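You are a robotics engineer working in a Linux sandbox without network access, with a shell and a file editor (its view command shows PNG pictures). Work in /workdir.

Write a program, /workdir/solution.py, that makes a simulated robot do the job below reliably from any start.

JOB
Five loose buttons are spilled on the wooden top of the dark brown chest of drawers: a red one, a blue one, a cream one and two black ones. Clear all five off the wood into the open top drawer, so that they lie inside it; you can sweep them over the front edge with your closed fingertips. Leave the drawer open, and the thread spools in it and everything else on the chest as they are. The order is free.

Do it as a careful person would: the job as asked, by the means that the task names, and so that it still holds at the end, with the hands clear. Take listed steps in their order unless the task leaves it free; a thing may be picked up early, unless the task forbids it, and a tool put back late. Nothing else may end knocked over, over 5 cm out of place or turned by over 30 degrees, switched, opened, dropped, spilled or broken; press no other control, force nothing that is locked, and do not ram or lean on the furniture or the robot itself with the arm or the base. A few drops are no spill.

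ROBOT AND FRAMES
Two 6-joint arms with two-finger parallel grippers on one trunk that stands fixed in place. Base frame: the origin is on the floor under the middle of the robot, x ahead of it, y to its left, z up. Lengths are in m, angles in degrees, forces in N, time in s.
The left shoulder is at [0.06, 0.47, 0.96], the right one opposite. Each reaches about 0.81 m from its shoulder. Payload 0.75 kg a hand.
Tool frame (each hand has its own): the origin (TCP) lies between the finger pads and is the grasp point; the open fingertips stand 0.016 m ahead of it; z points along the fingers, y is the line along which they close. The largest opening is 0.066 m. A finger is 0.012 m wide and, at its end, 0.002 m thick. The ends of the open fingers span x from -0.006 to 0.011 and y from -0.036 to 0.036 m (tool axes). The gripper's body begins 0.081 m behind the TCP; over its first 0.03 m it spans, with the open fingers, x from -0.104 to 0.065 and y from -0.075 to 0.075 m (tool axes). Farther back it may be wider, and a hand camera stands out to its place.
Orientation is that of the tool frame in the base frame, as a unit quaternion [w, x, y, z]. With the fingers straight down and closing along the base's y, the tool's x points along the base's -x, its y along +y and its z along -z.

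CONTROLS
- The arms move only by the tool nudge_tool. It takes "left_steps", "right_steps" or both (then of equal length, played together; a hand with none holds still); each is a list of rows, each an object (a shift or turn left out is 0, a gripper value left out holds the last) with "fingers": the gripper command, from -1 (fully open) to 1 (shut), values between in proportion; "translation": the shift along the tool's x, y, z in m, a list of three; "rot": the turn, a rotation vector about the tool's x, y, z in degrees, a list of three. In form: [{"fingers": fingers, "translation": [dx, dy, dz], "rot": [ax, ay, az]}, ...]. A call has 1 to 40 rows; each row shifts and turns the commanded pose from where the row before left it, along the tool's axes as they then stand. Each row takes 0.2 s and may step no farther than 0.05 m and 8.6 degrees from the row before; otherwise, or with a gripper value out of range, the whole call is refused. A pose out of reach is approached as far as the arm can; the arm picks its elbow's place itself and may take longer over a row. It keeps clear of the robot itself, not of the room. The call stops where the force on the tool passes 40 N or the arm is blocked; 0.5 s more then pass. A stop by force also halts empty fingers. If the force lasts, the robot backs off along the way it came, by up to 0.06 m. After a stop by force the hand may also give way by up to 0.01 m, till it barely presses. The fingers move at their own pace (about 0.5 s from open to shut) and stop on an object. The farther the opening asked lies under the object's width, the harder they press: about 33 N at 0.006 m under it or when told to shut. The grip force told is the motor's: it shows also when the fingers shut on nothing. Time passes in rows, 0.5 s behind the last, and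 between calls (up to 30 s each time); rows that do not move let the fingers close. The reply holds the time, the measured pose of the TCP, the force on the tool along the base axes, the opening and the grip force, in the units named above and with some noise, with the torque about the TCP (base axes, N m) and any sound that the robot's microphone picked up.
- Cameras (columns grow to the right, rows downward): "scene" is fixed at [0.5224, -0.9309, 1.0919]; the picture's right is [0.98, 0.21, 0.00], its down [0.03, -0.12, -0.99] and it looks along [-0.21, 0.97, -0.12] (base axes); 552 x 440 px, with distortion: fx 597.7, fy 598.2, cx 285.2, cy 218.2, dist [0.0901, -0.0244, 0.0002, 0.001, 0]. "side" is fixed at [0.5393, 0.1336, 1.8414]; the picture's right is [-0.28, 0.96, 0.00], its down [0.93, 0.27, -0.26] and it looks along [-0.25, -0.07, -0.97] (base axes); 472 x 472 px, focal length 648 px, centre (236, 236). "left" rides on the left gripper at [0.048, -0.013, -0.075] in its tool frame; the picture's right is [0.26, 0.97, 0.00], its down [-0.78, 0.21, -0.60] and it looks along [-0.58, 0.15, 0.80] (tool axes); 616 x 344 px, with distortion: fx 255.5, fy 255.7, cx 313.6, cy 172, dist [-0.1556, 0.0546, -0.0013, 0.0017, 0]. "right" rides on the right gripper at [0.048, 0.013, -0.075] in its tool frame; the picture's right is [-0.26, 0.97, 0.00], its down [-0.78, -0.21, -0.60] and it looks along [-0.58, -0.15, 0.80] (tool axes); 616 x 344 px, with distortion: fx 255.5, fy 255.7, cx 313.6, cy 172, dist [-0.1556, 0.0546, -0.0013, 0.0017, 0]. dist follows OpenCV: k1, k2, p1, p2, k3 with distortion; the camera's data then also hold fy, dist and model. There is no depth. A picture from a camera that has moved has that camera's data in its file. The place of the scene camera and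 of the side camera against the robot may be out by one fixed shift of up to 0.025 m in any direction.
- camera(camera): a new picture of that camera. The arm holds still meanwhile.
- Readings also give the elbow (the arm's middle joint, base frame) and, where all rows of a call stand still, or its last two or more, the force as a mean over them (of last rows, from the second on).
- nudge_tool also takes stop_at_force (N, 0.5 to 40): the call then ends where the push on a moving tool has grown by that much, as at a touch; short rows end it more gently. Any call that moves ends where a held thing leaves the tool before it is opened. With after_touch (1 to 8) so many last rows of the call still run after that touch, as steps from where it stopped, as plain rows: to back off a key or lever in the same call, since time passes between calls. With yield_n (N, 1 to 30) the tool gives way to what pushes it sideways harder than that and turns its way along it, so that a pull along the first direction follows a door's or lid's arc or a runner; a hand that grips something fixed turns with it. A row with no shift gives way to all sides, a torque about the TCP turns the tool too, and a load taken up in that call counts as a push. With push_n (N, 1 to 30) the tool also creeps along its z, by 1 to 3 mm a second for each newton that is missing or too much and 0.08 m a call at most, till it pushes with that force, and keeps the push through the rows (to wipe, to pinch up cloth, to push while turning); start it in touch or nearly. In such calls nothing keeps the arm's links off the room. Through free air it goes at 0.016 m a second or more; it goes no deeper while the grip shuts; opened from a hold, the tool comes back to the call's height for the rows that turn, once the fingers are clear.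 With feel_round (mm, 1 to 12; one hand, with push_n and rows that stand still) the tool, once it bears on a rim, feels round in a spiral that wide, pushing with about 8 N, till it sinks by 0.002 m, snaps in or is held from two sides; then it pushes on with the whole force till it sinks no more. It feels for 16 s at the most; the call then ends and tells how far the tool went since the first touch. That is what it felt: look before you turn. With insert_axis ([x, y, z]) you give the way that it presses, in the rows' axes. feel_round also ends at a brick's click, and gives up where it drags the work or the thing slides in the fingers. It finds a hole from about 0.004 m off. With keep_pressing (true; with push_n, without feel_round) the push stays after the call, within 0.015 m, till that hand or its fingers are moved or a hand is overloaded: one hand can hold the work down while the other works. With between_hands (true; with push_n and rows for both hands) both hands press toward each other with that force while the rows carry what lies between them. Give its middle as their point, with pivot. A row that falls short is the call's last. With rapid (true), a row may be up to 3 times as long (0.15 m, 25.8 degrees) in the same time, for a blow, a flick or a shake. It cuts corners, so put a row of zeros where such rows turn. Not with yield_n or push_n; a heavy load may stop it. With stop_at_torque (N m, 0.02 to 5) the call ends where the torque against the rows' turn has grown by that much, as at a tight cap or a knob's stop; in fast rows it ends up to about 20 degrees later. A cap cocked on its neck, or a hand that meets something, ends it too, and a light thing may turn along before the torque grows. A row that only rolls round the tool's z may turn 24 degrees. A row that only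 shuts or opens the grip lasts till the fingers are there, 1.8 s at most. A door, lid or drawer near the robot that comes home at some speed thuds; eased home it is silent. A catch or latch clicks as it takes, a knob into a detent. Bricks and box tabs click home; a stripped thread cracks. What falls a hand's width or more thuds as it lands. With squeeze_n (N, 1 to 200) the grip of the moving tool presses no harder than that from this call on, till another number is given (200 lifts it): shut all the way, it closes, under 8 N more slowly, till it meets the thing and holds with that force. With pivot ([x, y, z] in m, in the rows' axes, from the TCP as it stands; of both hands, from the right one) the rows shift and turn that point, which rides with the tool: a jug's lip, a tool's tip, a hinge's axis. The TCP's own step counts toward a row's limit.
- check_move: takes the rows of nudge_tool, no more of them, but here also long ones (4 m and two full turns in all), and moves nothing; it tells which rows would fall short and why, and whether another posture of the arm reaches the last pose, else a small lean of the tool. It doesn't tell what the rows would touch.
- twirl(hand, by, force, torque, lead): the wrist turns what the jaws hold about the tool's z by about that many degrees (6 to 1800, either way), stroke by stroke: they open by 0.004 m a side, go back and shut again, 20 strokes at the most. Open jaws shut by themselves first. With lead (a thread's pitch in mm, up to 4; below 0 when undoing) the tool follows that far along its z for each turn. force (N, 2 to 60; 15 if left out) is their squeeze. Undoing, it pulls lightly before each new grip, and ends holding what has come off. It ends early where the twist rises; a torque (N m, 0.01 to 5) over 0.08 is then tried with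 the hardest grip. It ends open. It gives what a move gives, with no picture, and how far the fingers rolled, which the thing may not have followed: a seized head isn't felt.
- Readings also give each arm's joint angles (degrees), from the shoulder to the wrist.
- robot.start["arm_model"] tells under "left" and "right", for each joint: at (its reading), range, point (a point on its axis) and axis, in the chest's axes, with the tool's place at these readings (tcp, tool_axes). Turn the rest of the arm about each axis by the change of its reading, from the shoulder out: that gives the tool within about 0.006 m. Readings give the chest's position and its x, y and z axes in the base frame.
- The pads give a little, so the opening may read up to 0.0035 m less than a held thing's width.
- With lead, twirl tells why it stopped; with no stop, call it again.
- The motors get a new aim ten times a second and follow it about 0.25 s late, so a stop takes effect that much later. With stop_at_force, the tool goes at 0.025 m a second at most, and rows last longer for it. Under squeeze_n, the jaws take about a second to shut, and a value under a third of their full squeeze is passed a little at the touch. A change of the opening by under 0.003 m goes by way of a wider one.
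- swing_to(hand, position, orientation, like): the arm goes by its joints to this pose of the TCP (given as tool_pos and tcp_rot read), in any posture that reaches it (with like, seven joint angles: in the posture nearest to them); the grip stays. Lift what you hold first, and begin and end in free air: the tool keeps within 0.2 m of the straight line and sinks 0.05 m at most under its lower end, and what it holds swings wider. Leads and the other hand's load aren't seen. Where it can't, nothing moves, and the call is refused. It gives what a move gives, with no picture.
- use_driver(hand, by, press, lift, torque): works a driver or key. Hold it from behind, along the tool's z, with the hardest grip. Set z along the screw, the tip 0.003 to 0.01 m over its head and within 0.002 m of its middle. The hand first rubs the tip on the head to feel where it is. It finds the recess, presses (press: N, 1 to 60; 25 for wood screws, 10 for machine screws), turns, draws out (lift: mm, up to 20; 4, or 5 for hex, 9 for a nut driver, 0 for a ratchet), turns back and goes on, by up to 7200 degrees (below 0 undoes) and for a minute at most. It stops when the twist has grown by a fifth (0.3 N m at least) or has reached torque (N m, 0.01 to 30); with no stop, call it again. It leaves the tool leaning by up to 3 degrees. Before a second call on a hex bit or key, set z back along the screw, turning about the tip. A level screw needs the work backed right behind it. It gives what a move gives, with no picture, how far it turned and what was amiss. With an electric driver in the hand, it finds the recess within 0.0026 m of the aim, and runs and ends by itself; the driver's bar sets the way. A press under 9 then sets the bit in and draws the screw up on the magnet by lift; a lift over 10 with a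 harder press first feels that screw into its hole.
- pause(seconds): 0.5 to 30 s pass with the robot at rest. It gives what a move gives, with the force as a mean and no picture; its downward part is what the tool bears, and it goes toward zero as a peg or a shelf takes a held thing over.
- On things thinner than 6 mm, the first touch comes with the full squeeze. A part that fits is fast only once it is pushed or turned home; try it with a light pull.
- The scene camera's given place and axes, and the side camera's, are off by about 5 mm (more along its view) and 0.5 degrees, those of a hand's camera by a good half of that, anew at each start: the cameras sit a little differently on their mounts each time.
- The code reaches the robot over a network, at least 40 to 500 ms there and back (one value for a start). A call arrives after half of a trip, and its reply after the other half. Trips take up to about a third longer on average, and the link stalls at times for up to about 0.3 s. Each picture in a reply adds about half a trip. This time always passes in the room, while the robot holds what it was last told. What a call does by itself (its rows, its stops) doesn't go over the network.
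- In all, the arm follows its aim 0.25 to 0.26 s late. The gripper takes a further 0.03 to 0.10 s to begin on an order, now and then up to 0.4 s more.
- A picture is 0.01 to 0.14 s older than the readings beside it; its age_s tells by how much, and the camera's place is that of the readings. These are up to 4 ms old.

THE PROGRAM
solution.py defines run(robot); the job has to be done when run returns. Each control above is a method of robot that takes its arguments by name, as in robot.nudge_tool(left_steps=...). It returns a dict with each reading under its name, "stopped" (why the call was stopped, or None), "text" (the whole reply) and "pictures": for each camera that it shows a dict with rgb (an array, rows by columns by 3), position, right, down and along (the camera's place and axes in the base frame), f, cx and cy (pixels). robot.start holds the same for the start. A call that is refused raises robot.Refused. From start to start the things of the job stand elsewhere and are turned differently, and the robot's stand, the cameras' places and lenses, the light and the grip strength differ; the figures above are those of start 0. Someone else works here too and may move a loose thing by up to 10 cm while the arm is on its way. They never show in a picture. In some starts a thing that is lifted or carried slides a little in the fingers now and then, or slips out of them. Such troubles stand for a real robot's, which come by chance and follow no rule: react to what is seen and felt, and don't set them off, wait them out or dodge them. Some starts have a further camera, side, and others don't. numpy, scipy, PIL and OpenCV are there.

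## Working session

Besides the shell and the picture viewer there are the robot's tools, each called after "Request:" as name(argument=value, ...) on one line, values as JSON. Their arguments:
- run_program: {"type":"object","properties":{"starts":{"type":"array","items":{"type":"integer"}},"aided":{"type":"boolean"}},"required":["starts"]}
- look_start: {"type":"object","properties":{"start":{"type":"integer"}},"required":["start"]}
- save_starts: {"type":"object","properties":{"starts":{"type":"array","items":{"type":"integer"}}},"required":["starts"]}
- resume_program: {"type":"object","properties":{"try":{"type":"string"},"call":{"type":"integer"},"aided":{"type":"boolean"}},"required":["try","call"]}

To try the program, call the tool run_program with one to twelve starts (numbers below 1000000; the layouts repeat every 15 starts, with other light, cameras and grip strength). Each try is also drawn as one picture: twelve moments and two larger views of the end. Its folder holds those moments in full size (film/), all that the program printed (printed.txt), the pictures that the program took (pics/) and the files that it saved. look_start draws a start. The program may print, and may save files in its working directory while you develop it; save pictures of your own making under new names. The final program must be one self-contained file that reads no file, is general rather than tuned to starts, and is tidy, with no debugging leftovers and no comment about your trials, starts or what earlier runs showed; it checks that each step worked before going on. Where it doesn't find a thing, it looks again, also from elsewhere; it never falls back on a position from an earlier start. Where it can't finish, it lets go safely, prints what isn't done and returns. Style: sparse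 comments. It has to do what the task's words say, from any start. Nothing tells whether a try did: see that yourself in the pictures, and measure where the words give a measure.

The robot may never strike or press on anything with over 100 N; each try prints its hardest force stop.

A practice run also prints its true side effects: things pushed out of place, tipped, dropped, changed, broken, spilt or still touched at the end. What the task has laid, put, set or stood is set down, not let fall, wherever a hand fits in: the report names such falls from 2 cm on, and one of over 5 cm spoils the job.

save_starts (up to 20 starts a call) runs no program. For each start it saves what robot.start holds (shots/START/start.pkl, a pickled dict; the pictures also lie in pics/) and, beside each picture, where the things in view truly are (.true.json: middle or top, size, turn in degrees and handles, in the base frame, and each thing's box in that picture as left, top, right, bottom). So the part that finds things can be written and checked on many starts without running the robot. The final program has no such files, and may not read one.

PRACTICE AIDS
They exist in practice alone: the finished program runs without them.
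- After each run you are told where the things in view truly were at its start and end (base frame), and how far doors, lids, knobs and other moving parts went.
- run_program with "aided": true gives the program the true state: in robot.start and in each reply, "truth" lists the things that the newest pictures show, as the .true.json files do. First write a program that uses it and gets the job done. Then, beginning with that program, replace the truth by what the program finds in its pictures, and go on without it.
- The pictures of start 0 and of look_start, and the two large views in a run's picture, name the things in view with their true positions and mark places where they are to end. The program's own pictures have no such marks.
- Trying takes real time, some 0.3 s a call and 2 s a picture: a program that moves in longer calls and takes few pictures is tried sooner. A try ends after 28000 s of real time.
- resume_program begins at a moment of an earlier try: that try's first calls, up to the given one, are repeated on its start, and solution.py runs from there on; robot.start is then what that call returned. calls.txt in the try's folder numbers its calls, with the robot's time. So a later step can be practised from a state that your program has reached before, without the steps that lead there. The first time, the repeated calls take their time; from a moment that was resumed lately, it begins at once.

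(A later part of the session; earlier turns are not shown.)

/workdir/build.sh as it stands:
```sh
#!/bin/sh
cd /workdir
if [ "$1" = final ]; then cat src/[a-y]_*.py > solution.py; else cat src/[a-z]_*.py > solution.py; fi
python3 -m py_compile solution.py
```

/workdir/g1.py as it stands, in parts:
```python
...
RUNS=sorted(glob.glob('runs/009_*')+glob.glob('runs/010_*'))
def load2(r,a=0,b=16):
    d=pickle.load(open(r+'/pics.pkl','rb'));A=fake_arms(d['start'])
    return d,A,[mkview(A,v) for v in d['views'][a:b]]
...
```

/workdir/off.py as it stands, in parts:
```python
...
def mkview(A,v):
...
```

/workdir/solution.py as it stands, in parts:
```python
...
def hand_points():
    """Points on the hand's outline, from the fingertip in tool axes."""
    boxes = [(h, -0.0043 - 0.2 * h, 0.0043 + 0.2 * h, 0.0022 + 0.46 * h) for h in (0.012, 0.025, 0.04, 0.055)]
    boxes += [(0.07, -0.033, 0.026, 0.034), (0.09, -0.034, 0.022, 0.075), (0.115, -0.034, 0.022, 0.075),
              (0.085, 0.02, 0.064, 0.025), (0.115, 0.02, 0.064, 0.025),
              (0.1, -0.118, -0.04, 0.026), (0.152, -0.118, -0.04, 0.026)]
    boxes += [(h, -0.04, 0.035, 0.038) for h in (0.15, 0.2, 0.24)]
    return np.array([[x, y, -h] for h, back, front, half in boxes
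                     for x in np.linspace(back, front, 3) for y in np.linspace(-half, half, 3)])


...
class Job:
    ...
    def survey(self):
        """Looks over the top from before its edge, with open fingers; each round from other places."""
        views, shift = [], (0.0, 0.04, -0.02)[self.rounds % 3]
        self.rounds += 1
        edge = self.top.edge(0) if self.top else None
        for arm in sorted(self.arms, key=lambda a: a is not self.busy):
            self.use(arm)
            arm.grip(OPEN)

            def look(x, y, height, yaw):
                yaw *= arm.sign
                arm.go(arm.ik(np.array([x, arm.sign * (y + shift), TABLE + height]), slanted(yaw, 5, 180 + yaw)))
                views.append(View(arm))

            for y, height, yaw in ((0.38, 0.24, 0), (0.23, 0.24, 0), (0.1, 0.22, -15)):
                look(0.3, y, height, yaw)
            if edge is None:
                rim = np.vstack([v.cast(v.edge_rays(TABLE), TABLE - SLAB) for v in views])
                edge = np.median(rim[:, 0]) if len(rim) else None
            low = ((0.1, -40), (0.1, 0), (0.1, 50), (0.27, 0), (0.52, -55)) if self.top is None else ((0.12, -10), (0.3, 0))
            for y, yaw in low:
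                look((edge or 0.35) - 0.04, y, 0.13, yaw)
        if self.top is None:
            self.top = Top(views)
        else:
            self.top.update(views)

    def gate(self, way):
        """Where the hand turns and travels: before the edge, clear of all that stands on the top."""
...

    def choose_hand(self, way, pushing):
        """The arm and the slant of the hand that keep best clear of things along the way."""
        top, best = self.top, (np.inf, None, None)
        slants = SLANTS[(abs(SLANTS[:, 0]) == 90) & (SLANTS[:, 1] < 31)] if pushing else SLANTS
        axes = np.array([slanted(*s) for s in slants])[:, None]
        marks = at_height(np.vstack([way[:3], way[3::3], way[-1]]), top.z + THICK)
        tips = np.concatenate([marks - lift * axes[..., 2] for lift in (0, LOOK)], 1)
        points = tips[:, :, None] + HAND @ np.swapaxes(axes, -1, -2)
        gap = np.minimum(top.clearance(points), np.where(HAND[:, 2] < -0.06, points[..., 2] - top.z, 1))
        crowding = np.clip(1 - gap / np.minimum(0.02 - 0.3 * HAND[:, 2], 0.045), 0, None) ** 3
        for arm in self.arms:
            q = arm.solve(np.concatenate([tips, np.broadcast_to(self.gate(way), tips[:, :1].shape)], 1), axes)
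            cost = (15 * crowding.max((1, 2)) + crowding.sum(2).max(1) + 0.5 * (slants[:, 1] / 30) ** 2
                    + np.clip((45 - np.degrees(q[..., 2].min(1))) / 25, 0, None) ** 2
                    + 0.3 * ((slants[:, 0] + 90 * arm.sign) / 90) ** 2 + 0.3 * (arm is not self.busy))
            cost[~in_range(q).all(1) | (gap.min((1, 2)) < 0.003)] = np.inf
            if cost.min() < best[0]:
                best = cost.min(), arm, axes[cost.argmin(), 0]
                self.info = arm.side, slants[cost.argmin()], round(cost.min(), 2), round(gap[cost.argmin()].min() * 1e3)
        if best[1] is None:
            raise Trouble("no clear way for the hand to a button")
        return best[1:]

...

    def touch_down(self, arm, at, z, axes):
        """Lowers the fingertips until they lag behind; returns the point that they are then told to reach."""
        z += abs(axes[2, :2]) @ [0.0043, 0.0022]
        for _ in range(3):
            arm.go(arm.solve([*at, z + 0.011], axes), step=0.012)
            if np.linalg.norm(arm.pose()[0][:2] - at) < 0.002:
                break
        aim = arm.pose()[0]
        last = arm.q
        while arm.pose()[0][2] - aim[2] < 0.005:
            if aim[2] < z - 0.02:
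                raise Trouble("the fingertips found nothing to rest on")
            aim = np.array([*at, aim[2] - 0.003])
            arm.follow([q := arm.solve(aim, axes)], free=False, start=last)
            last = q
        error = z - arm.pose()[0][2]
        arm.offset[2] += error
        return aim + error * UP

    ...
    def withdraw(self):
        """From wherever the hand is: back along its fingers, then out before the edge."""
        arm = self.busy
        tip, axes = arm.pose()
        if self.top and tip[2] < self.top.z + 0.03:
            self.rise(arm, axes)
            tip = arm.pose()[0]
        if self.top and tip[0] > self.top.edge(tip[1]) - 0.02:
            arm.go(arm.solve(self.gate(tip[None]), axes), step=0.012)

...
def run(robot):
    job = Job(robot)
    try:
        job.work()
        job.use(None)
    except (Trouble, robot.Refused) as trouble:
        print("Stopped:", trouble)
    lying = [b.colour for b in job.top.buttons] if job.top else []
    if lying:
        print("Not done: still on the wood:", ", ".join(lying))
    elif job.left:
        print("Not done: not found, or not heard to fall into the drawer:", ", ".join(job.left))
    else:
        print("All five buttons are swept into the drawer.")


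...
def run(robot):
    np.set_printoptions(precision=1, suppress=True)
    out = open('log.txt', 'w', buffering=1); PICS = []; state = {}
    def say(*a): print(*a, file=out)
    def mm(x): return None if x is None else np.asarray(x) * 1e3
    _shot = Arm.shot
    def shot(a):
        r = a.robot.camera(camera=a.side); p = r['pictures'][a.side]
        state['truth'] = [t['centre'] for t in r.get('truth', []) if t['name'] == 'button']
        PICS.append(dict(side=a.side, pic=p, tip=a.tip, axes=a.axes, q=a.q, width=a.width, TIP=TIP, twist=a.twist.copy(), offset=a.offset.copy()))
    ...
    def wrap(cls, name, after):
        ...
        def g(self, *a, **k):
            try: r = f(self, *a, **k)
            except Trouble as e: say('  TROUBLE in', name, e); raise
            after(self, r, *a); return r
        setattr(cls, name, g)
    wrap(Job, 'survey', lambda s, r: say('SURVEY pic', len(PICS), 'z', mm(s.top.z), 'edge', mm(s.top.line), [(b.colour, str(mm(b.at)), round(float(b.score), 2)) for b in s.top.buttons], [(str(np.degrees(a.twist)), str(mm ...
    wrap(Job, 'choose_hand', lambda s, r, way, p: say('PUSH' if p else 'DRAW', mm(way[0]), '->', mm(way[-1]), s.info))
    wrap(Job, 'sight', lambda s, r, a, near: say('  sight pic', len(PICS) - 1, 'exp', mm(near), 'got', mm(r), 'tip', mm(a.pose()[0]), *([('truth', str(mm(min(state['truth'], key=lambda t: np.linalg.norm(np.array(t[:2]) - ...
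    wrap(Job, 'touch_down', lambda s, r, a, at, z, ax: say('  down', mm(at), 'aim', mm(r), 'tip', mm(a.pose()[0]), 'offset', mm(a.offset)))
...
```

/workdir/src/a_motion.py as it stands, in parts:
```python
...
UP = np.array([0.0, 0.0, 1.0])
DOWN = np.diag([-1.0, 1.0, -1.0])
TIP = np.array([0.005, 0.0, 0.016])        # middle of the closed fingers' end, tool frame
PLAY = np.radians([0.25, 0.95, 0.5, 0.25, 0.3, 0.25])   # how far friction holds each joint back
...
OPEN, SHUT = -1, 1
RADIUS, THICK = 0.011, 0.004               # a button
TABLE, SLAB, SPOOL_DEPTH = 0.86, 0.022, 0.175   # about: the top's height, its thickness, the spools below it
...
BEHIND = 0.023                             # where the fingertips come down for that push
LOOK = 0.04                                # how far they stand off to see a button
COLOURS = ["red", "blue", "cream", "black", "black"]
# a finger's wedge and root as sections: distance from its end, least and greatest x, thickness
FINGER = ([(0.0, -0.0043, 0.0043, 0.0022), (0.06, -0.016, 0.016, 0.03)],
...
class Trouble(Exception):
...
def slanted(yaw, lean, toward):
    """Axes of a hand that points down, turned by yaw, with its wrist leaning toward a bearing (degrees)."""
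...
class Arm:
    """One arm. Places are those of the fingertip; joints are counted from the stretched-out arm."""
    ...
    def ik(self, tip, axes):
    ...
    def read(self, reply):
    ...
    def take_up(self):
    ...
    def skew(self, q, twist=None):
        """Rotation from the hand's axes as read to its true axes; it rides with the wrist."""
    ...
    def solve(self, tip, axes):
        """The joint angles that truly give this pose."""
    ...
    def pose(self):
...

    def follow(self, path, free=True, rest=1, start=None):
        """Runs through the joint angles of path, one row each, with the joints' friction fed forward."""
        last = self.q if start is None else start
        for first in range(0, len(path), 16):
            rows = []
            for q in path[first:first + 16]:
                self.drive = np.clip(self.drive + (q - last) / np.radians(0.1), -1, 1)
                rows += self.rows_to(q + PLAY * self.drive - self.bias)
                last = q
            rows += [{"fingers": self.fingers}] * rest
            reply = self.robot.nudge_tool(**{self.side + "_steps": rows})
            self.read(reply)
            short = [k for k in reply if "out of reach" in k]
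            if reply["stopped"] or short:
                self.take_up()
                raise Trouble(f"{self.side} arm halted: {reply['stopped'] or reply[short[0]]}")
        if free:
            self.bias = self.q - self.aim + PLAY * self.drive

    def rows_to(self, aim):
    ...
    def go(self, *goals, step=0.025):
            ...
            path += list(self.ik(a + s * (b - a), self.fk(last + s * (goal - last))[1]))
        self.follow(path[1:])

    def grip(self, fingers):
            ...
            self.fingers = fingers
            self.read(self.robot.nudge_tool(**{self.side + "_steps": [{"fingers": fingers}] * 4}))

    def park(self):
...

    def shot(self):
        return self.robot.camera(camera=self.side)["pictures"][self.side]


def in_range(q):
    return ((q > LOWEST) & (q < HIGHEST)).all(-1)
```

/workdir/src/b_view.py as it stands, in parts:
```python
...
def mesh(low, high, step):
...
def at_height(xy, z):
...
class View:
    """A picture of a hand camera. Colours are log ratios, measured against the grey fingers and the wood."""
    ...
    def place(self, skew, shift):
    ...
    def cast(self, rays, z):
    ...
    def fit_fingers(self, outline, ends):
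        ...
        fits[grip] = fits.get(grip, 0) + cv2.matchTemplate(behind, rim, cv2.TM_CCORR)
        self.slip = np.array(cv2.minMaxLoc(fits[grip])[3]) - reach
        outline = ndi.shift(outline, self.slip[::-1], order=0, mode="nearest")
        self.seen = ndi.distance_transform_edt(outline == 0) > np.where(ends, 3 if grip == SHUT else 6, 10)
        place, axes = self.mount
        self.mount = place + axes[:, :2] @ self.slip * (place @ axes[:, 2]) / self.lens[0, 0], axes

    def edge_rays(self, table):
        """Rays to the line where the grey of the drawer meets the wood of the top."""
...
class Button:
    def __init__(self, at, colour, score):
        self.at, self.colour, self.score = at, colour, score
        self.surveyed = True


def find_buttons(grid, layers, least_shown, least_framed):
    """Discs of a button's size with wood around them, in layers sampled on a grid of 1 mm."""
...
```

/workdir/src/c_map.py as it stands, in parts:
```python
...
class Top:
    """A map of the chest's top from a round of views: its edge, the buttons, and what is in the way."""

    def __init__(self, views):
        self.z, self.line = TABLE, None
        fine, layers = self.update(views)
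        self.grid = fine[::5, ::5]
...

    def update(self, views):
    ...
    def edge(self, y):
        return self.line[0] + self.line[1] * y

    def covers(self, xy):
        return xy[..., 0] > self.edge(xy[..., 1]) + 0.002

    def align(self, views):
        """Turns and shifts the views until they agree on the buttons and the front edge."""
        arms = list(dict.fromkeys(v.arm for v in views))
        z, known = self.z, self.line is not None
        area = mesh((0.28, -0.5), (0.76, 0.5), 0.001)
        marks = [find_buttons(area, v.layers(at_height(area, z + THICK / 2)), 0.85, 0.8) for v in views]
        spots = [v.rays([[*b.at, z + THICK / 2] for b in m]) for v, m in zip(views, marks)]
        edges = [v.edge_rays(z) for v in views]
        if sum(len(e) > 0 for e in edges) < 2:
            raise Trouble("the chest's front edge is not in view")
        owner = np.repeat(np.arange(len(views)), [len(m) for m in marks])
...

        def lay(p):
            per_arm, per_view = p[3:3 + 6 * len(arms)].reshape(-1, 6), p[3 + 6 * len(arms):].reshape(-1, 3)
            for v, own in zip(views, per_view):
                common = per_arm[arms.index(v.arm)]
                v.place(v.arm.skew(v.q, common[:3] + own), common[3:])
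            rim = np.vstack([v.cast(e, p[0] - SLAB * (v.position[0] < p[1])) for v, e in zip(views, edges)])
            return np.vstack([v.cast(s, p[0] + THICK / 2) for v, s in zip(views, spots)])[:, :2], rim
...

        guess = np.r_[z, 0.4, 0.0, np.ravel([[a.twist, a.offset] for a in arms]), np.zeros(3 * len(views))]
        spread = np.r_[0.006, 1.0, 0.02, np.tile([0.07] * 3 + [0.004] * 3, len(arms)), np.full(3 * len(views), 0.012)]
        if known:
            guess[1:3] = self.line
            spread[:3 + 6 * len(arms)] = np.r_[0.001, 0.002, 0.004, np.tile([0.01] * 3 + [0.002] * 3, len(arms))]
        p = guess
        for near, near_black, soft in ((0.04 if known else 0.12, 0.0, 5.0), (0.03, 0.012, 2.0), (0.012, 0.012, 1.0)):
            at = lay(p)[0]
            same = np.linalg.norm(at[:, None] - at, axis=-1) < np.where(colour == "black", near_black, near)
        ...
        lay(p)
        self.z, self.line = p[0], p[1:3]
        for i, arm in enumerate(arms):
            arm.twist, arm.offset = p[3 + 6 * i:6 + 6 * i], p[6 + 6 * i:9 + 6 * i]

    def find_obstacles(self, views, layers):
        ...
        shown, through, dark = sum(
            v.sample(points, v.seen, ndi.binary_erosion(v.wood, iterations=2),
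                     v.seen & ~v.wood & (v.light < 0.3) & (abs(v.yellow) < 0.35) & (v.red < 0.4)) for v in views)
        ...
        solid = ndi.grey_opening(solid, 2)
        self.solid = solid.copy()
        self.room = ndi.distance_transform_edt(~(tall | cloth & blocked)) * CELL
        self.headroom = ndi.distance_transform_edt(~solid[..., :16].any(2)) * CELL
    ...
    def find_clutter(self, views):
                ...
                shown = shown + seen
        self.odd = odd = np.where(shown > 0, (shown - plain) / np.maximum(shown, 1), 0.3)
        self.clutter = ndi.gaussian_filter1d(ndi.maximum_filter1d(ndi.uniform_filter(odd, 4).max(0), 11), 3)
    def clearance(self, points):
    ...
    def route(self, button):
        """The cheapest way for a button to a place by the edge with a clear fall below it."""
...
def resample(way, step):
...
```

```bash
cd /workdir; cat > g6.py <<'EOF'
from off import *
import re,sys
def nums(s): return np.array([float(x) for x in re.findall(r'-?\d+\.?\d*',s)])
for r in sorted(sum([glob.glob(f'runs/{p}_*') for p in sys.argv[1:]],[])):
    L=open(r+'/log.txt').read().split('\n');cur=None
    for l in L:
        if l.startswith('DRAW'):
            n=nums(l.replace('float64',''));cur=dict(sl=n[4:7],arm=l.split("'")[1][0],d=(n[2:4]-n[:2])/np.linalg.norm(n[2:4]-n[:2]),out=[],down=False)
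            ax=slanted(*cur['sl']);cur['foot']=-(4.3*np.tanh(ax[2,0]/.1)*ax[:2,0]+2.2*np.tanh(ax[2,1]/.1)*ax[:2,1])
        elif l.startswith('PUSH'): cur=None
        elif cur and l.startswith('  down'): cur['down']=True;cur['out'].append('v%.1f'%(nums(l)[7]-nums(l)[4]))
        elif cur and cur['down'] and l.startswith('  sight'):
            n=nums(l)
            if 'None' in l: cur['out'].append('LOST z%.0f'%n[5]);continue
            if n[7]>875: continue
            e=n[5:7]+cur['foot']-n[3:5];d=cur['d'];cur['out'].append('(%+.0f,%+.0f)'%(e@d,e@[-d[1],d[0]]))
        elif cur and l.startswith('  ->') and cur['down']: print(r[9:],cur['arm'],cur['sl'].astype(int),*cur['out'])
EOF
python3 g6.py 009 010
```

```text
start1 r [ 90  18 230] v5.1 (-2,+3) (-2,+4)
start1 r [ 90  18 230] v8.1 (-2,+5) (-1,+6) (-1,+7)
start1 r [ 90  24 230] v5.5 (+3,+3) (+4,+4) (+4,+5)
start1 l [-90   6 170] v6.6 (+2,-0) (+2,+0) (+3,-0)
start1 l [-90  12 170] v6.0 (+3,-2) (+5,-2) (+6,-2)
start3 l [-90   6 190] v5.2 (+2,-3) (+2,-3) (+2,-4)
start3 l [-90  12 170] v7.0 (+4,-2) (+5,-2) (+6,-2)
start3 l [-90  30 130] v6.9 (+2,-3) (+3,-3) (+3,-2) LOST z862
start3 l [-90  18 130] v5.9 (+4,-5) LOST z861
start3 r [ 90  24 230] v8.1 (-1,-1) (-0,-1) (+1,-1)
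start0 r [ 90   6 230] v5.7 (-2,+2) (-2,+2) (-2,+2)
start0 l [-30  35 190] v5.5 (+2,+1) (+3,+1) (+4,+1)
start0 l [-90  18 130] v7.2 (+3,-5) (+3,-5) (+4,-5)
start0 l [-90   6 170] v5.3 (+2,+3) (+2,+4) (+3,+3)
start0 r [ 90  12 190] v6.9 (-2,-1) (-2,-1) (-1,-1)
start10 l [-90   6  90] v6.5 (-2,-1) (-3,-0) (-3,-0)
start10 l [-90   6 250] v5.2 (+2,+2) (+3,+2) (+3,+2)
start10 l [-90  30 190] v7.8 (-0,+3) (-0,+4) (-0,+4)
start10 r [ 90  24 230] v8.1 (+0,+1) (+0,+1) (+1,+2) (+2,+2)
start11 r [ 90  12 230] v5.8 (+2,+1) (+2,+1)
start11 l [-90   6 110] v6.8 (-1,-0) (-1,-1)
start11 l [-120   18  130] v6.4 (-0,+3) LOST z858
start11 r [ 90  24 230] v7.0 (+0,+2) (+1,+3) (+2,+4)
start11 l [  0  40 210] v5.1 (+3,+4) LOST z862
start11 l [-150   35  210] v6.4 (+1,+3) (+3,+3) (+5,+3)
start11 l [-120   30  190] v5.8 (+5,+2) (+7,+2) (+7,+2) LOST z860
start11 l [-90   6 190] v5.7 (+3,+1) (+3,+1) (+4,+1)
start13 r [ 90   6 110] v5.4 (-1,-5) (-0,-5)
start13 r [ 90  18 210] v5.8 (+5,+1) (+7,+2)
start13 r [ 90  18 150] v6.3 (+1,-5) (+2,-6) (+3,-6)
start13 r [150  30 210] v7.6 (+4,-1) (+4,-0) (+5,-0) (+7,+1) (+14,+3)
start13 r [ 90  35 150] v7.3 (-1,-6) (-0,-6) (+1,-7) (+2,-7) (+2,-7)
start17 r [ 90  24 230] v7.6 (+0,+1) (+1,+2)
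start17 r [ 90  12 230] v7.9 (-1,+3) (-1,+4) (-1,+4) (-1,+4)
start17 l [-90  12 130] v6.0 (+3,-5) (+3,-6) (+4,-6)
start17 l [-120   30  210] v6.7 (+4,-1) (+6,-1) (+7,-2) (+22,-3)
start17 l [-90   6 130] v7.2 (+1,-4) (+2,-4) (+2,-4)
start4 l [-90  24 190] v5.8 (+2,+9) v6.6 (-0,+3) (+2,+4) (+2,+4)
start4 l [-120   12  190] v6.0 (+5,+0) (+5,+1) (+6,+1)
start4 l [-90  18 170] v7.4 (+5,+2) (+6,+2) (+7,+2)
start4 r [ 60  30 210] v7.5 (+2,+6) (+3,+5) (+14,+8)
start4 r [ 90  24 230] v5.5 (+1,-0) (+1,-0) (+2,-0)
start5 r [ 90  18 210] v5.1 (+1,-0) (+1,+0)
start5 l [-90  18 130] v5.5 (+2,-1) (+3,-1)
start5 l [-180   24  190] v6.0 (+2,+5) (+3,+6) (+4,+6)
start5 l [-90  12 210] v6.0 (+5,+2) (+11,+1) LOST z859
start5 l [-90   6 110] v5.9 (-1,-3) (-1,-4)
start5 l [-120   18  170] v5.9 (+6,+4) (+7,+4) (+9,+6)
start8 l [-90   6  90] v7.7 (-2,-4) (-2,-4)
start8 l [-90  30 130] v7.2 (+2,-0) (+2,-0) (+3,-0) (+3,+0)
start8 l [-90  18 210] v5.3 (+4,+4) (+5,+4) (+6,+3) (+7,+2)
start8 l [-120   30  170] v6.2 (+4,+1) (+5,+1) (+6,+2) (+6,+0) (+7,+0)
```

```bash
cd /workdir; cp src/c_map.py /tmp/c_map.bak; for it in 4 6; do sed "s/iterations=2),/iterations=$it),/" /tmp/c_map.bak > src/c_map.py; echo it $it; python3 g4.py | sed 's/([^)]*)//g'; done; cp /tmp/c_map.bak src/c_map.py
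```

```text
it 4
start1 sw5/12 sw18/25 sw28/25 sw15/23 sw31/26 mug28/31 jar12/25 ket18/6
start3 sw8/18 sw13/24 sw22/24 sw10/28 hdl38/24 mug28/31 jar10/14 ket18/4
start0 sw8/11 sw21/24 sw28/25 sw18/28 sw31/31 hdl24/24 jar2/27 ket18/7
start10 sw6/8 sw21/25 sw27/11 sw18/22 sw31/27 mug28/31 jar12/25 ket10/9
start11 sw4/4 sw15/16 sw37/21 sw18/22 sw31/30 mug28/31 jar15/19 ket18/7
start13 sw8/6 sw17/11 sw36/25 sw17/23 hdl22/25 mug28/33 jar16/27 ket8/9
start17 sw8/12 sw21/21 sw37/26 sw20/22 hdl20/8 mug28/31 jar16/13 ket18/11
start4 sw10/10 sw21/22 sw38/23 sw20/24 ket31/20 mug28/31 jar12/15 ket18/3
start5 sw8/10 sw21/23 sw37/24 sw18/23 sw31/30 mug30/27 jar12/20 sw15/6
start8 sw8/10 sw21/20 sw30/25 sw18/23 sw31/31 mug28/33 jar9/18 ket18/4
it 6
start1 sw5/12 sw18/25 sw28/25 sw18/22 sw31/26 mug28/31 jar12/25 ket18/6
start3 sw8/16 sw18/26 sw22/22 sw15/32 hdl38/24 mug28/31 jar10/14 ket18/4
start0 sw8/11 sw21/23 sw37/23 sw18/28 sw31/31 hdl24/24 jar2/27 ket18/4
start10 sw6/8 sw21/23 ket34/11 sw18/22 sw31/27 mug28/31 jar12/25 ket10/9
start11 sw4/4 sw20/15 sw30/18 sw18/22 sw31/30 mug28/31 jar15/19 ket10/5
start13 sw8/6 sw17/11 sw36/25 sw17/23 hdl22/25 mug28/33 jar16/27 ket8/9
start17 sw8/12 sw20/19 sw37/24 sw20/22 hdl20/8 mug28/31 jar16/13 ket18/10
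start4 sw8/10 sw21/19 sw38/23 sw20/24 ket31/20 mug28/31 jar12/15 ket18/3
start5 sw8/10 sw21/21 sw37/22 sw18/23 sw31/30 mug30/27 jar12/20 sw15/5
start8 sw8/10 sw21/20 sw30/25 sw18/23 sw31/31 mug28/33 jar9/18 ket18/4
```

```bash
cd /workdir; python3 - <<'EOF'
import re
def sub(f,a,b):
    s=open(f).read();assert s.count(a)==1,(f,a,s.count(a));open(f,'w').write(s.replace(a,b))
sub('src/a_motion.py','''    def follow(self, path, free=True, rest=1, start=None):
        """Runs through the joint angles of path, one row each, with the joints' friction fed forward."""
        last = self.q if start is None else start
        for first in range(0, len(path), 16):
            rows = []
            for q in path[first:first + 16]:
                self.drive = np.clip(self.drive + (q - last) / np.radians(0.1), -1, 1)
                rows += self.rows_to(q + PLAY * self.drive - self.bias)
                last = q
            rows += [{"fingers": self.fingers}] * rest
            reply = self.robot.nudge_tool(**{self.side + "_steps": rows})
            self.read(reply)
            short = [k for k in reply if "out of reach" in k]
            if reply["stopped"] or short:
                self.take_up()
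                raise Trouble(f"{self.side} arm halted: {reply['stopped'] or reply[short[0]]}")
        if free:
            self.bias = self.q - self.aim + PLAY * self.drive
''','''    def follow(self, path):
        """Runs through the joint angles of path, with the joints' friction fed forward."""
        rows = []
        for last, q in zip(path, path[1:]):
            self.drive = np.clip(self.drive + (q - last) / np.radians(0.1), -1, 1)
            rows += self.rows_to(q + PLAY * self.drive - self.bias)
        for first in range(0, len(rows), 30):
            self.send(rows[first:first + 30] + [{"fingers": self.fingers}])

    def send(self, rows):
        reply = self.robot.nudge_tool(**{self.side + "_steps": rows})
        self.read(reply)
        halt = reply["stopped"] or next((reply[k] for k in reply if "out of reach" in k), None)
        if halt:
            self.take_up()
            raise Trouble(f"The {self.side} arm was halted: {halt}")
''')
sub('src/a_motion.py','''        self.follow(path[1:])
''','''        self.follow(path)
        self.bias = self.q - self.aim + PLAY * self.drive
''')
sub('src/a_motion.py','''            self.read(self.robot.nudge_tool(**{self.side + "_steps": [{"fingers": fingers}] * 4}))''','''            self.send([{"fingers": fingers}] * 4)''')
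sub('src/a_motion.py','''    def shot(self):
        return self.robot.camera(camera=self.side)["pictures"][self.side]
''','''    def shot(self):
        reply = self.robot.camera(camera=self.side)
        self.heard += str(reply.get("heard", ""))
        return reply["pictures"][self.side]
''')
sub('src/b_view.py','''        self.surveyed = True
''','')
sub('src/b_view.py','''        self.slip = np.array(cv2.minMaxLoc(fits[grip])[3]) - reach
        outline = ndi.shift(outline, self.slip[::-1], order=0, mode="nearest")''','''        slip = np.array(cv2.minMaxLoc(fits[grip])[3]) - reach
        outline = ndi.shift(outline, slip[::-1], order=0, mode="nearest")''')
sub('src/b_view.py','@ self.slip *','@ slip *')
c='src/c_map.py'
sub(c,'iterations=2),','iterations=4),')
sub(c,'''    def __init__(self, views):
        self.z, self.line = TABLE, None
''','''    def __init__(self, arms, views):
        self.arms, self.z, self.fit = arms, TABLE, None
''')
sub(c,'return self.line[0] + self.line[1] * y','return self.fit[1] + self.fit[2] * y')
sub(c,'''        """Turns and shifts the views until they agree on the buttons and the front edge."""
        arms = list(dict.fromkeys(v.arm for v in views))
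        z, known = self.z, self.line is not None
''','''        """Turns and shifts the views until they agree on the buttons and the front edge.

        The unknowns are the top's height, the edge's place and slope, each arm's twist and offset,
        and a small turn of each view. Later rounds keep close to the first fit.
        """
        z, known = self.z, self.fit is not None
''')
sub(c,'raise Trouble("the chest\'s front edge is not in view")','raise Trouble("The chest\'s front edge is not in view.")')
sub(c,'''            per_arm, per_view = p[3:3 + 6 * len(arms)].reshape(-1, 6), p[3 + 6 * len(arms):].reshape(-1, 3)
            for v, own in zip(views, per_view):
                common = per_arm[arms.index(v.arm)]
                v.place(v.arm.skew(v.q, common[:3] + own), common[3:])
''','''            for v, own in zip(views, p[15:].reshape(-1, 3)):
                twist, offset = p[3:15].reshape(2, 2, 3)[self.arms.index(v.arm)]
                v.place(v.arm.skew(v.q, twist + own), offset)
''')
sub(c,'''        guess = np.r_[z, 0.4, 0.0, np.ravel([[a.twist, a.offset] for a in arms]), np.zeros(3 * len(views))]
        spread = np.r_[0.006, 1.0, 0.02, np.tile([0.07] * 3 + [0.004] * 3, len(arms)), np.full(3 * len(views), 0.012)]
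        if known:
            guess[1:3] = self.line
            spread[:3 + 6 * len(arms)] = np.r_[0.001, 0.002, 0.004, np.tile([0.01] * 3 + [0.002] * 3, len(arms))]
''','''        if known:
            guess, spread = self.fit, [0.0002] * 3 + ([0.01] * 3 + [0.002] * 3) * 2
        else:
            guess, spread = [z, 0.4] + [0.0] * 13, [0.006, 1.0, 0.02] + ([0.07] * 3 + [0.004] * 3) * 2
        guess, spread = np.r_[guess, np.zeros(3 * len(views))], np.r_[spread, np.full(3 * len(views), 0.012)]
''')
sub(c,'''        self.z, self.line = p[0], p[1:3]
        for i, arm in enumerate(arms):
            arm.twist, arm.offset = p[3 + 6 * i:6 + 6 * i], p[6 + 6 * i:9 + 6 * i]
''','''        if not known:
            self.z, self.fit = p[0], p[:15]
        for arm, (twist, offset) in zip(self.arms, p[3:15].reshape(2, 2, 3).copy()):
            arm.twist, arm.offset = twist, offset
''')
sub(c,'''        self.solid = solid.copy()
''','')
sub(c,'self.odd = odd =','odd =')
EOF
cat > src/d_job.py <<'EOF'


# ---------------------------------------------------------------- the job

def hand_points():
    """Points on the hand's outline, from the fingertip in tool axes."""
    boxes = [(h, -0.0043 - 0.2 * h, 0.0043 + 0.2 * h, 0.0022 + 0.46 * h) for h in (0.012, 0.025, 0.04, 0.055)]
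    boxes += [(0.07, -0.033, 0.026, 0.034), (0.09, -0.034, 0.022, 0.075), (0.115, -0.034, 0.022, 0.075),
              (0.085, 0.02, 0.064, 0.025), (0.115, 0.02, 0.064, 0.025),
              (0.1, -0.118, -0.04, 0.026), (0.152, -0.118, -0.04, 0.026)]
    boxes += [(h, -0.04, 0.035, 0.038) for h in (0.15, 0.2, 0.24)]
    return np.array([[x, y, -h] for h, back, front, half in boxes
                     for x in np.linspace(back, front, 3) for y in np.linspace(-half, half, 3)])


def foot(axes):
    """From the middle of the fingers' end to where it touches a level surface."""
    return -axes[:, :2] @ (np.tanh(axes[2, :2] / 0.1) * [0.0043, 0.0022])


HAND = hand_points()
SLANTS = np.array([(yaw, lean, toward) for yaw in range(-180, 180, 30) for lean in (6, 12, 18, 24, 30, 35, 40)
                   for toward in range(90, 271, 20)], float)


class Stroke:
    """One go at a button: the fingertips draw it to the brink or, if it lies there, push it over."""

    def __init__(self, top, button):
        self.top, self.button, self.start = top, button, button.at
        self.arm, self.axes = None, DOWN
        self.way = top.route(button)
        x, y = button.at
        self.pushing = x - self.way[-1, 0] < 0.015 and abs(y - self.way[-1, 1]) < 0.015
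        if self.pushing:
            self.way = resample(np.array([[x + BEHIND, y], [top.edge(y), y]]), 0.01)
        self.gate = top.gate(self.way[-1, 1])

    def choose_hand(self, arms, busy, failed):
        """The arm and the slant of the hand that keep best clear of things along the way."""
        top, way, best = self.top, self.way, np.inf
        slants = SLANTS[(abs(SLANTS[:, 0]) == 90) & (SLANTS[:, 1] < 31)] if self.pushing else SLANTS
        axes = np.array([slanted(*s) for s in slants])[:, None]
        marks = at_height(np.vstack([way[:3], way[3::3], way[-1]]), top.z + THICK)
        tips = np.concatenate([marks - lift * axes[..., 2] for lift in (0, LOOK)], 1)
        points = tips[:, :, None] + HAND @ np.swapaxes(axes, -1, -2)
        gap = np.minimum(top.clearance(points), np.where(HAND[:, 2] < -0.06, points[..., 2] - top.z, 1))
        crowding = np.clip(1 - gap / np.minimum(0.02 - 0.3 * HAND[:, 2], 0.045), 0, None) ** 3
        gap = gap.min((1, 2))
        for arm in arms:
            q = arm.solve(np.concatenate([tips, np.broadcast_to(self.gate, tips[:, :1].shape)], 1), axes)
            cost = (15 * crowding.max((1, 2)) + crowding.sum(2).max(1) + 0.5 * (slants[:, 1] / 30) ** 2
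                    + np.clip((45 - np.degrees(q[..., 2].min(1))) / 25, 0, None) ** 2
                    + 0.3 * ((slants[:, 0] + 90 * arm.sign) / 90) ** 2 + 0.3 * (arm is not busy)
                    + sum(np.exp(-2 * ((axes - s.axes) ** 2).sum((1, 2, 3))) for s in failed if s.arm is arm))
            cost[~in_range(q).all(1) | (gap < 0.003)] = np.inf
            if cost.min() < best:
                best, pick = cost.min(), cost.argmin()
                self.arm, self.axes = arm, axes[pick, 0]
        if self.arm is None:
            raise Trouble(f"The hand has no clear way to the {self.button.colour} button.")
        # the fingers touch just behind the button's middle, or nearer its rim where room is short
        ahead = way[min(3, len(way) - 1)] - way[0]
        centred = -foot(self.axes)[:2] - 0.0015 * ahead / max(np.linalg.norm(ahead), 1e-6)
        self.beside = np.array([BEHIND, 0.0]) if self.pushing else centred * np.clip((gap[pick] - 0.014) / 0.008, 0, 1)

    def play(self):
        """Returns whether the button went as planned."""
        arm = self.arm
        arm.heard = ""
        arm.grip(SHUT)
        over = self.button.at[None] if self.pushing else np.vstack([self.way[:0:-3], self.way[0]])
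        self.go(self.gate, *self.above(over))
        done = self.land() and (self.push_over() if self.pushing else self.draw())
        back = self.above(self.way)
        self.go(*back[np.linalg.norm(back - arm.pose()[0], axis=1).argmin() + 3::3], self.gate)
        return done

    def above(self, xy):
        return at_height(xy, self.top.z + THICK) - LOOK * self.axes[:, 2]

    def go(self, *tips, step=0.025):
        self.arm.go(*self.arm.solve(np.array(tips), self.axes), step=step)

    def press_along(self, tips):
        """Moves the aim of fingertips that may be held back by what they touch."""
        self.arm.follow(self.arm.solve(np.vstack([self.aim, tips]), self.axes))
        self.aim = tips[-1]

    def sight(self, near):
        """Whether the hand's camera shows the button close to this place; notes where."""
        grid = mesh(near - 0.05, near + 0.05, 0.001)
        layers = View(self.arm).layers(at_height(grid, self.top.z + THICK * 0.75)) * self.top.covers(grid)
        found = [b.at for b in find_buttons(grid, layers, 0.2, 0.55) if np.linalg.norm(b.at - near) < 0.018]
        self.button.at = min(found, key=lambda at: np.linalg.norm(at - near), default=self.button.at)
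        return bool(found)

    def touch_down(self, at, z):
        """Lowers the fingertips until they lag behind their aim, which joint friction can also make them do."""
        arm = self.arm
        z -= foot(self.axes)[2]
        hover = np.array([*at, z + 0.011])
        for _ in range(3):
            self.go(hover, step=0.012)
            if np.linalg.norm((arm.pose()[0] - hover) * [1, 1, 0.5]) < 0.002:
                break
        self.aim = arm.pose()[0]
        height, lag, moved = self.aim[2], 0.0, False
        while lag < (0.005 if height < z + (0.008 if moved else 0.003) else 0.018):
            if height < z - 0.012:
                raise Trouble("The fingertips found nothing to rest on.")
            self.press_along(np.array([[*at, self.aim[2] - 0.003]]))
            sunk = height - arm.pose()[0][2]
            height -= sunk
            lag, moved = (0.0, True) if sunk > 0.002 else (lag + 0.003 - sunk, moved)
        if height > z + 0.012:
            raise Trouble("The hand met something above the wood.")
        arm.offset[2] += z - height
        self.aim[2] += z - height

    def rise(self, over=None):
        tip = self.arm.pose()[0]
        self.go(tip + 0.012 * UP, tip - LOOK * self.axes[:, 2] if over is None else self.above(over), step=0.012)

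    def land(self):
        """Sets the fingertips on the button, or behind it; returns False if it has gone."""
        button = self.button
        for _ in range(3):
            if not self.sight(button.at):
                break
            self.touch_down(button.at + self.beside, self.top.z + (0 if self.pushing else THICK))
            if self.sight(button.at) and np.linalg.norm(button.at + self.beside - self.arm.pose()[0][:2]) < 0.005:
                return True
            self.rise(button.at)
        return False

    def draw(self):
        way = self.way + self.beside
        way += (self.aim[:2] - way[0]) * np.linspace(1, 0, len(way))[:, None]
        for leg in np.array_split(way[1:], (len(way) + 4) // 6):
            self.press_along(at_height(leg, self.aim[2]))
            tip = self.arm.pose()[0]
            held = self.sight(tip[:2] - self.beside)
            if not held or np.linalg.norm((tip + foot(self.axes))[:2] - self.button.at) > 0.007:
                break
        self.rise()
        return held or self.sight(tip[:2] - self.beside)

    def push_over(self):
        (x, y), edge = self.button.at, self.top.edge(self.button.at[1])
        way = resample(np.array([self.aim[:2], [self.aim[0] - 0.004, y], [min(edge + 0.003, x), y]]), 0.005)
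        self.press_along(at_height(way[1:], self.aim[2]))
        self.rise()
        return self.fell() or self.sight(np.array([edge + 0.005, y]))

    def fell(self):
        return self.arm is not None and "thud" in self.arm.heard


class Job:
    def __init__(self, robot):
        self.arms = [Arm(robot, side) for side in ("left", "right")]
        self.top, self.busy, self.rounds = None, None, 0
        self.to_do, self.failed = list(COLOURS), []

    def use(self, arm):
        for other in self.arms:
            if other is not arm:
                other.park()
        self.busy = arm

    def survey(self, thorough):
        """Looks over the top from before its edge, with open fingers; each round from other places."""
        views, shift = [], (0.0, 0.04, -0.02)[self.rounds % 3]
        self.rounds += 1
        edge = self.top.edge(0) if self.top else None

        def look(x, y, height, yaw):
            yaw *= arm.sign
            arm.go(arm.ik(np.array([x, arm.sign * (y + shift), TABLE + height]), slanted(yaw, 5, 180 + yaw)))
            views.append(View(arm))

        for arm in sorted(self.arms, key=lambda a: a is not self.busy):
            self.use(arm)
            arm.grip(OPEN)
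            for y, height, yaw in HIGH_VIEWS:
                look(0.3, y, height, yaw)
            if edge is None:
                rim = np.vstack([v.cast(v.edge_rays(TABLE), TABLE - SLAB) for v in views])
                edge = np.median(rim[:, 0]) if len(rim) else None
            for y, yaw in LOW_VIEWS if thorough else LOW_VIEWS[1::2]:
                look((edge or 0.35) - 0.04, y, 0.13, yaw)
        if self.top is None:
            self.top = Top(self.arms, views)
        else:
            self.top.update(views)
        self.top.buttons = [b for rank, b in enumerate(self.top.buttons) if rank < len(self.to_do) or b.score > 0.7]

    def failures(self, button):
        return [s for s in self.failed if np.linalg.norm(s.start - button.at) < 0.02]

    def sweep(self, button):
        """Returns whether the map still holds after a stroke at this button."""
        stroke, done = Stroke(self.top, button), False
        try:
            stroke.choose_hand(self.arms, self.busy, self.failures(button))
            self.use(stroke.arm)
            done = stroke.play()
        finally:
            if stroke.fell():
                self.top.buttons.remove(button)
                if self.to_do:
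                    self.to_do.remove(button.colour if button.colour in self.to_do else self.to_do[-1])
            elif not done or np.linalg.norm(button.at - stroke.start) < 0.005:
                self.failed.append(stroke)
        return done

    def withdraw(self):
        """From wherever the hand is: back along its fingers, then out before the edge."""
        if self.top is None or self.busy is None:
            return
        arm = self.busy
        tip, axes = arm.pose()
        if tip[2] < self.top.z + 0.03:
            arm.go(arm.solve(tip + 0.012 * UP, axes), arm.solve(tip - LOOK * axes[:, 2], axes), step=0.012)
        if tip[0] > self.top.edge(tip[1]) - 0.02:
            arm.go(arm.solve(self.top.gate(tip[1]), axes), step=0.012)

    def work(self):
        self.use(None)
        fresh, fruitless = False, 0
        for _ in range(45):
            try:
                if not fresh:
                    self.survey(self.top is None or fruitless > 0)
                buttons = [b for b in self.top.buttons if len(self.failures(b)) < 5]
                if buttons:
                    fruitless = 0
                    fresh = self.sweep(min(buttons, key=lambda b: (len(self.failures(b)), b.at[0])))
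                    continue
                fruitless += not fresh
                fresh = False
                if fruitless > (2 if self.to_do else 0):
                    return
            except Trouble as trouble:
                print(trouble)
                self.withdraw()
                fresh = False


def run(robot):
    job = Job(robot)
    try:
        job.work()
        job.use(None)
    except (Trouble, robot.Refused) as trouble:
        print("Stopped:", trouble)
    lying = [b.colour for b in job.top.buttons] if job.top else []
    if lying:
        print("Not done: still on the wood:", ", ".join(lying))
    elif job.to_do:
        print("Not done: not found, or not heard to fall into the drawer:", ", ".join(job.to_do))
    else:
        print("All five buttons are swept into the drawer.")
EOF
python3 - <<'EOF'
def sub(f,a,b):
    s=open(f).read();assert s.count(a)==1,(f,a,s.count(a));open(f,'w').write(s.replace(a,b))
sub('/workdir/src/c_map.py','''    def covers(self, xy):''','''    def gate(self, y):
        """Where the hand turns and travels: before the edge, clear of all that stands on the top."""
        return np.array([self.edge(y) - 0.03, y, self.z + 0.07])

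    def covers(self, xy):''')
sub('/workdir/src/a_motion.py','''# a finger's wedge''','''HIGH_VIEWS = [(0.38, 0.24, 0), (0.23, 0.24, 0), (0.1, 0.22, -15)]       # the left hand's y, height and yaw
LOW_VIEWS = [(0.1, -40), (0.1, 0), (0.1, 50), (0.27, 0), (0.52, -55)]   # its y and yaw
# a finger's wedge''')
EOF
cat > src/z_dev.py <<'EOF'


# ---- dev logging (not part of the final file)
import pickle
_run = run
def run(robot):
    np.set_printoptions(precision=1, suppress=True)
    out = open('log.txt', 'w', buffering=1); PICS = []; state = {'truth': []}; ZS = []
    def say(*a): print(*a, file=out)
    def mm(x): return None if x is None else np.asarray(x) * 1e3
    def shot(a):
        r = a.robot.camera(camera=a.side); p = r['pictures'][a.side]; a.heard += str(r.get("heard", ""))
        state['truth'] = [t['centre'] for t in r.get('truth', []) if t['name'] == 'button']
        PICS.append(dict(side=a.side, pic=p, tip=a.tip, axes=a.axes, q=a.q, width=a.width, TIP=TIP, twist=a.twist.copy(), offset=a.offset.copy()))
        return p
    Arm.shot = shot
    def wrap(cls, name, after):
        f = getattr(cls, name)
        def g(self, *a, **k):
            try: r = f(self, *a, **k)
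            except Trouble as e: say('  TROUBLE in', name, e, ZS[-20:]); raise
            after(self, r, *a); return r
        setattr(cls, name, g)
    def slant(ax):
        A = np.array([slanted(*s) for s in SLANTS]); return SLANTS[((A - ax) ** 2).sum((1, 2)).argmin()]
    wrap(Arm, 'send', lambda a, r, rows: ZS.append(round(float(a.pose()[0][2] * 1e3 - 850), 1)))
    wrap(Job, 'survey', lambda s, r, t: say('SURVEY pic', len(PICS), 'z', mm(s.top.fit[:3]), [(b.colour, str(mm(b.at)), round(float(b.score), 2)) for b in s.top.buttons], [(str(np.degrees(a.twist)), str(mm(a.offset))) for a in s.arms]))
    wrap(Stroke, 'choose_hand', lambda s, r, *a: say('PUSH' if s.pushing else 'DRAW', mm(s.way[0]), '->', mm(s.way[-1]), repr(s.arm.side), slant(s.axes), mm(s.beside)))
    def sighted(s, r, near):
        ZS.clear()
        say('  sight pic', len(PICS) - 1, 'exp', mm(near), 'got', mm(s.button.at) if r else None, 'tip', mm(s.arm.pose()[0]), *([('truth', str(mm(min(state['truth'], key=lambda t: np.linalg.norm(np.array(t[:2]) - near)))))] if state['truth'] else []))
    wrap(Stroke, 'sight', sighted)
    wrap(Stroke, 'touch_down', lambda s, r, at, z: say('  down', mm(at), 'aim', mm(s.aim), 'tip', mm(s.arm.pose()[0]), 'offset', mm(s.arm.offset), ZS))
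    wrap(Stroke, 'play', lambda s, r: say('  ->', r, s.button.colour, s.arm.heard))
    try: _run(robot)
    finally:
        st = {k: v for k, v in robot.start.items() if k != 'pictures'}
        pickle.dump(dict(views=PICS, start=st), open('pics.pkl', 'wb'))
EOF
./build.sh; python3 -m pyflakes solution.py 2>&1 | head; awk 'length>120' solution.py | head -3 | cut -c1-60
cat > g7.py <<'EOF'
from g1 import *
for r in RUNS[:3]:
    d,A,V=load2(r);T=Top(list(A.values()),V);print(r,T.fit[:3],[(b.colour,b.at) for b in T.buttons])
    for b in T.buttons:
        s=Stroke(T,b);s.choose_hand(list(A.values()),None,[]);s2=Stroke(T,b);s2.choose_hand(list(A.values()),None,[s]);print(s.arm.side,s.beside*1e3,s2.arm.side,np.degrees(Rot.from_matrix(s.axes.T@s2.axes).magnitude()))
    T.update([mkview(A,v) for v in d['views'][-10:]]);print(T.buttons,[a.offset for a in A.values()],T.fit[3:])
EOF
python3 g7.py
```

```text
python3.13: No module named pyflakes
        PICS.append(dict(side=a.side, pic=p, tip=a.tip, axes
    wrap(Job, 'survey', lambda s, r, t: say('SURVEY pic', le
    wrap(Stroke, 'choose_hand', lambda s, r, *a: say('PUSH' 
runs/009_start1 [0.859 0.389 0.003] [('cream', array([ 0.449, -0.026])), ('black', array([ 0.478, -0.004])), ('black', array([0.479, 0.107])), ('red', array([ 0.474, -0.063])), ('blue', array([0.519, 0.096]))]
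right [2.99  2.949] left 177.23808048283624
left [ 3.197 -4.921] right 176.32895483845306
left [ 3.187 -0.643] left 60.92256663431013
right [3.469 4.178] right 61.24042734256475
left [ 3.129 -0.41 ] left 61.09948766019113
[] [array([ 0.005,  0.002, -0.001]), array([-0.004, -0.002,  0.001])] [-0.083  0.043 -0.011  0.004  0.002 -0.001 -0.092 -0.036 -0.007 -0.004 -0.002  0.001]
runs/009_start3 [ 0.859  0.389 -0.007] [('black', array([0.407, 0.082])), ('black', array([0.457, 0.181])), ('cream', array([ 0.568, -0.068])), ('blue', array([0.509, 0.081])), ('red', array([ 0.529, -0.024]))]
left [23.  0.] left 27.488241173393963
left [2.234 4.002] left 59.999999999999986
right [ 4.956 -2.624] right 90.43523000246991
left [ 3.532 -1.112] left 61.09948766019113
right [3.148 0.871] left 159.17073294873092
[] [array([ 0.003, -0.003, -0.001]), array([-0.002,  0.003,  0.002])] [-0.113  0.033  0.001  0.003 -0.003 -0.001  0.119 -0.062  0.042 -0.003  0.003  0.002]
runs/010_start0 [ 0.861  0.389 -0.001] [('black', array([0.409, 0.102])), ('cream', array([ 0.428, -0.087])), ('black', array([0.478, 0.265])), ('red', array([0.482, 0.102])), ('blue', array([ 0.486, -0.093]))]
left [23.  0.] left 28.851380255359754
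right [1.439 1.353] right 60.13998824142732
left [ 5.305 -1.103] left 147.11299247241044
left [ 3.208 -2.394] left 61.29942886936547
right [3.207 0.493] right 60.00000000000001
[] [array([-0.001,  0.001,  0.001]), array([ 0.001, -0.001, -0.001])] [ 0.047 -0.011 -0.011 -0.001  0.001  0.001 -0.04  -0.004  0.031  0.001 -0.001 -0.001]
```

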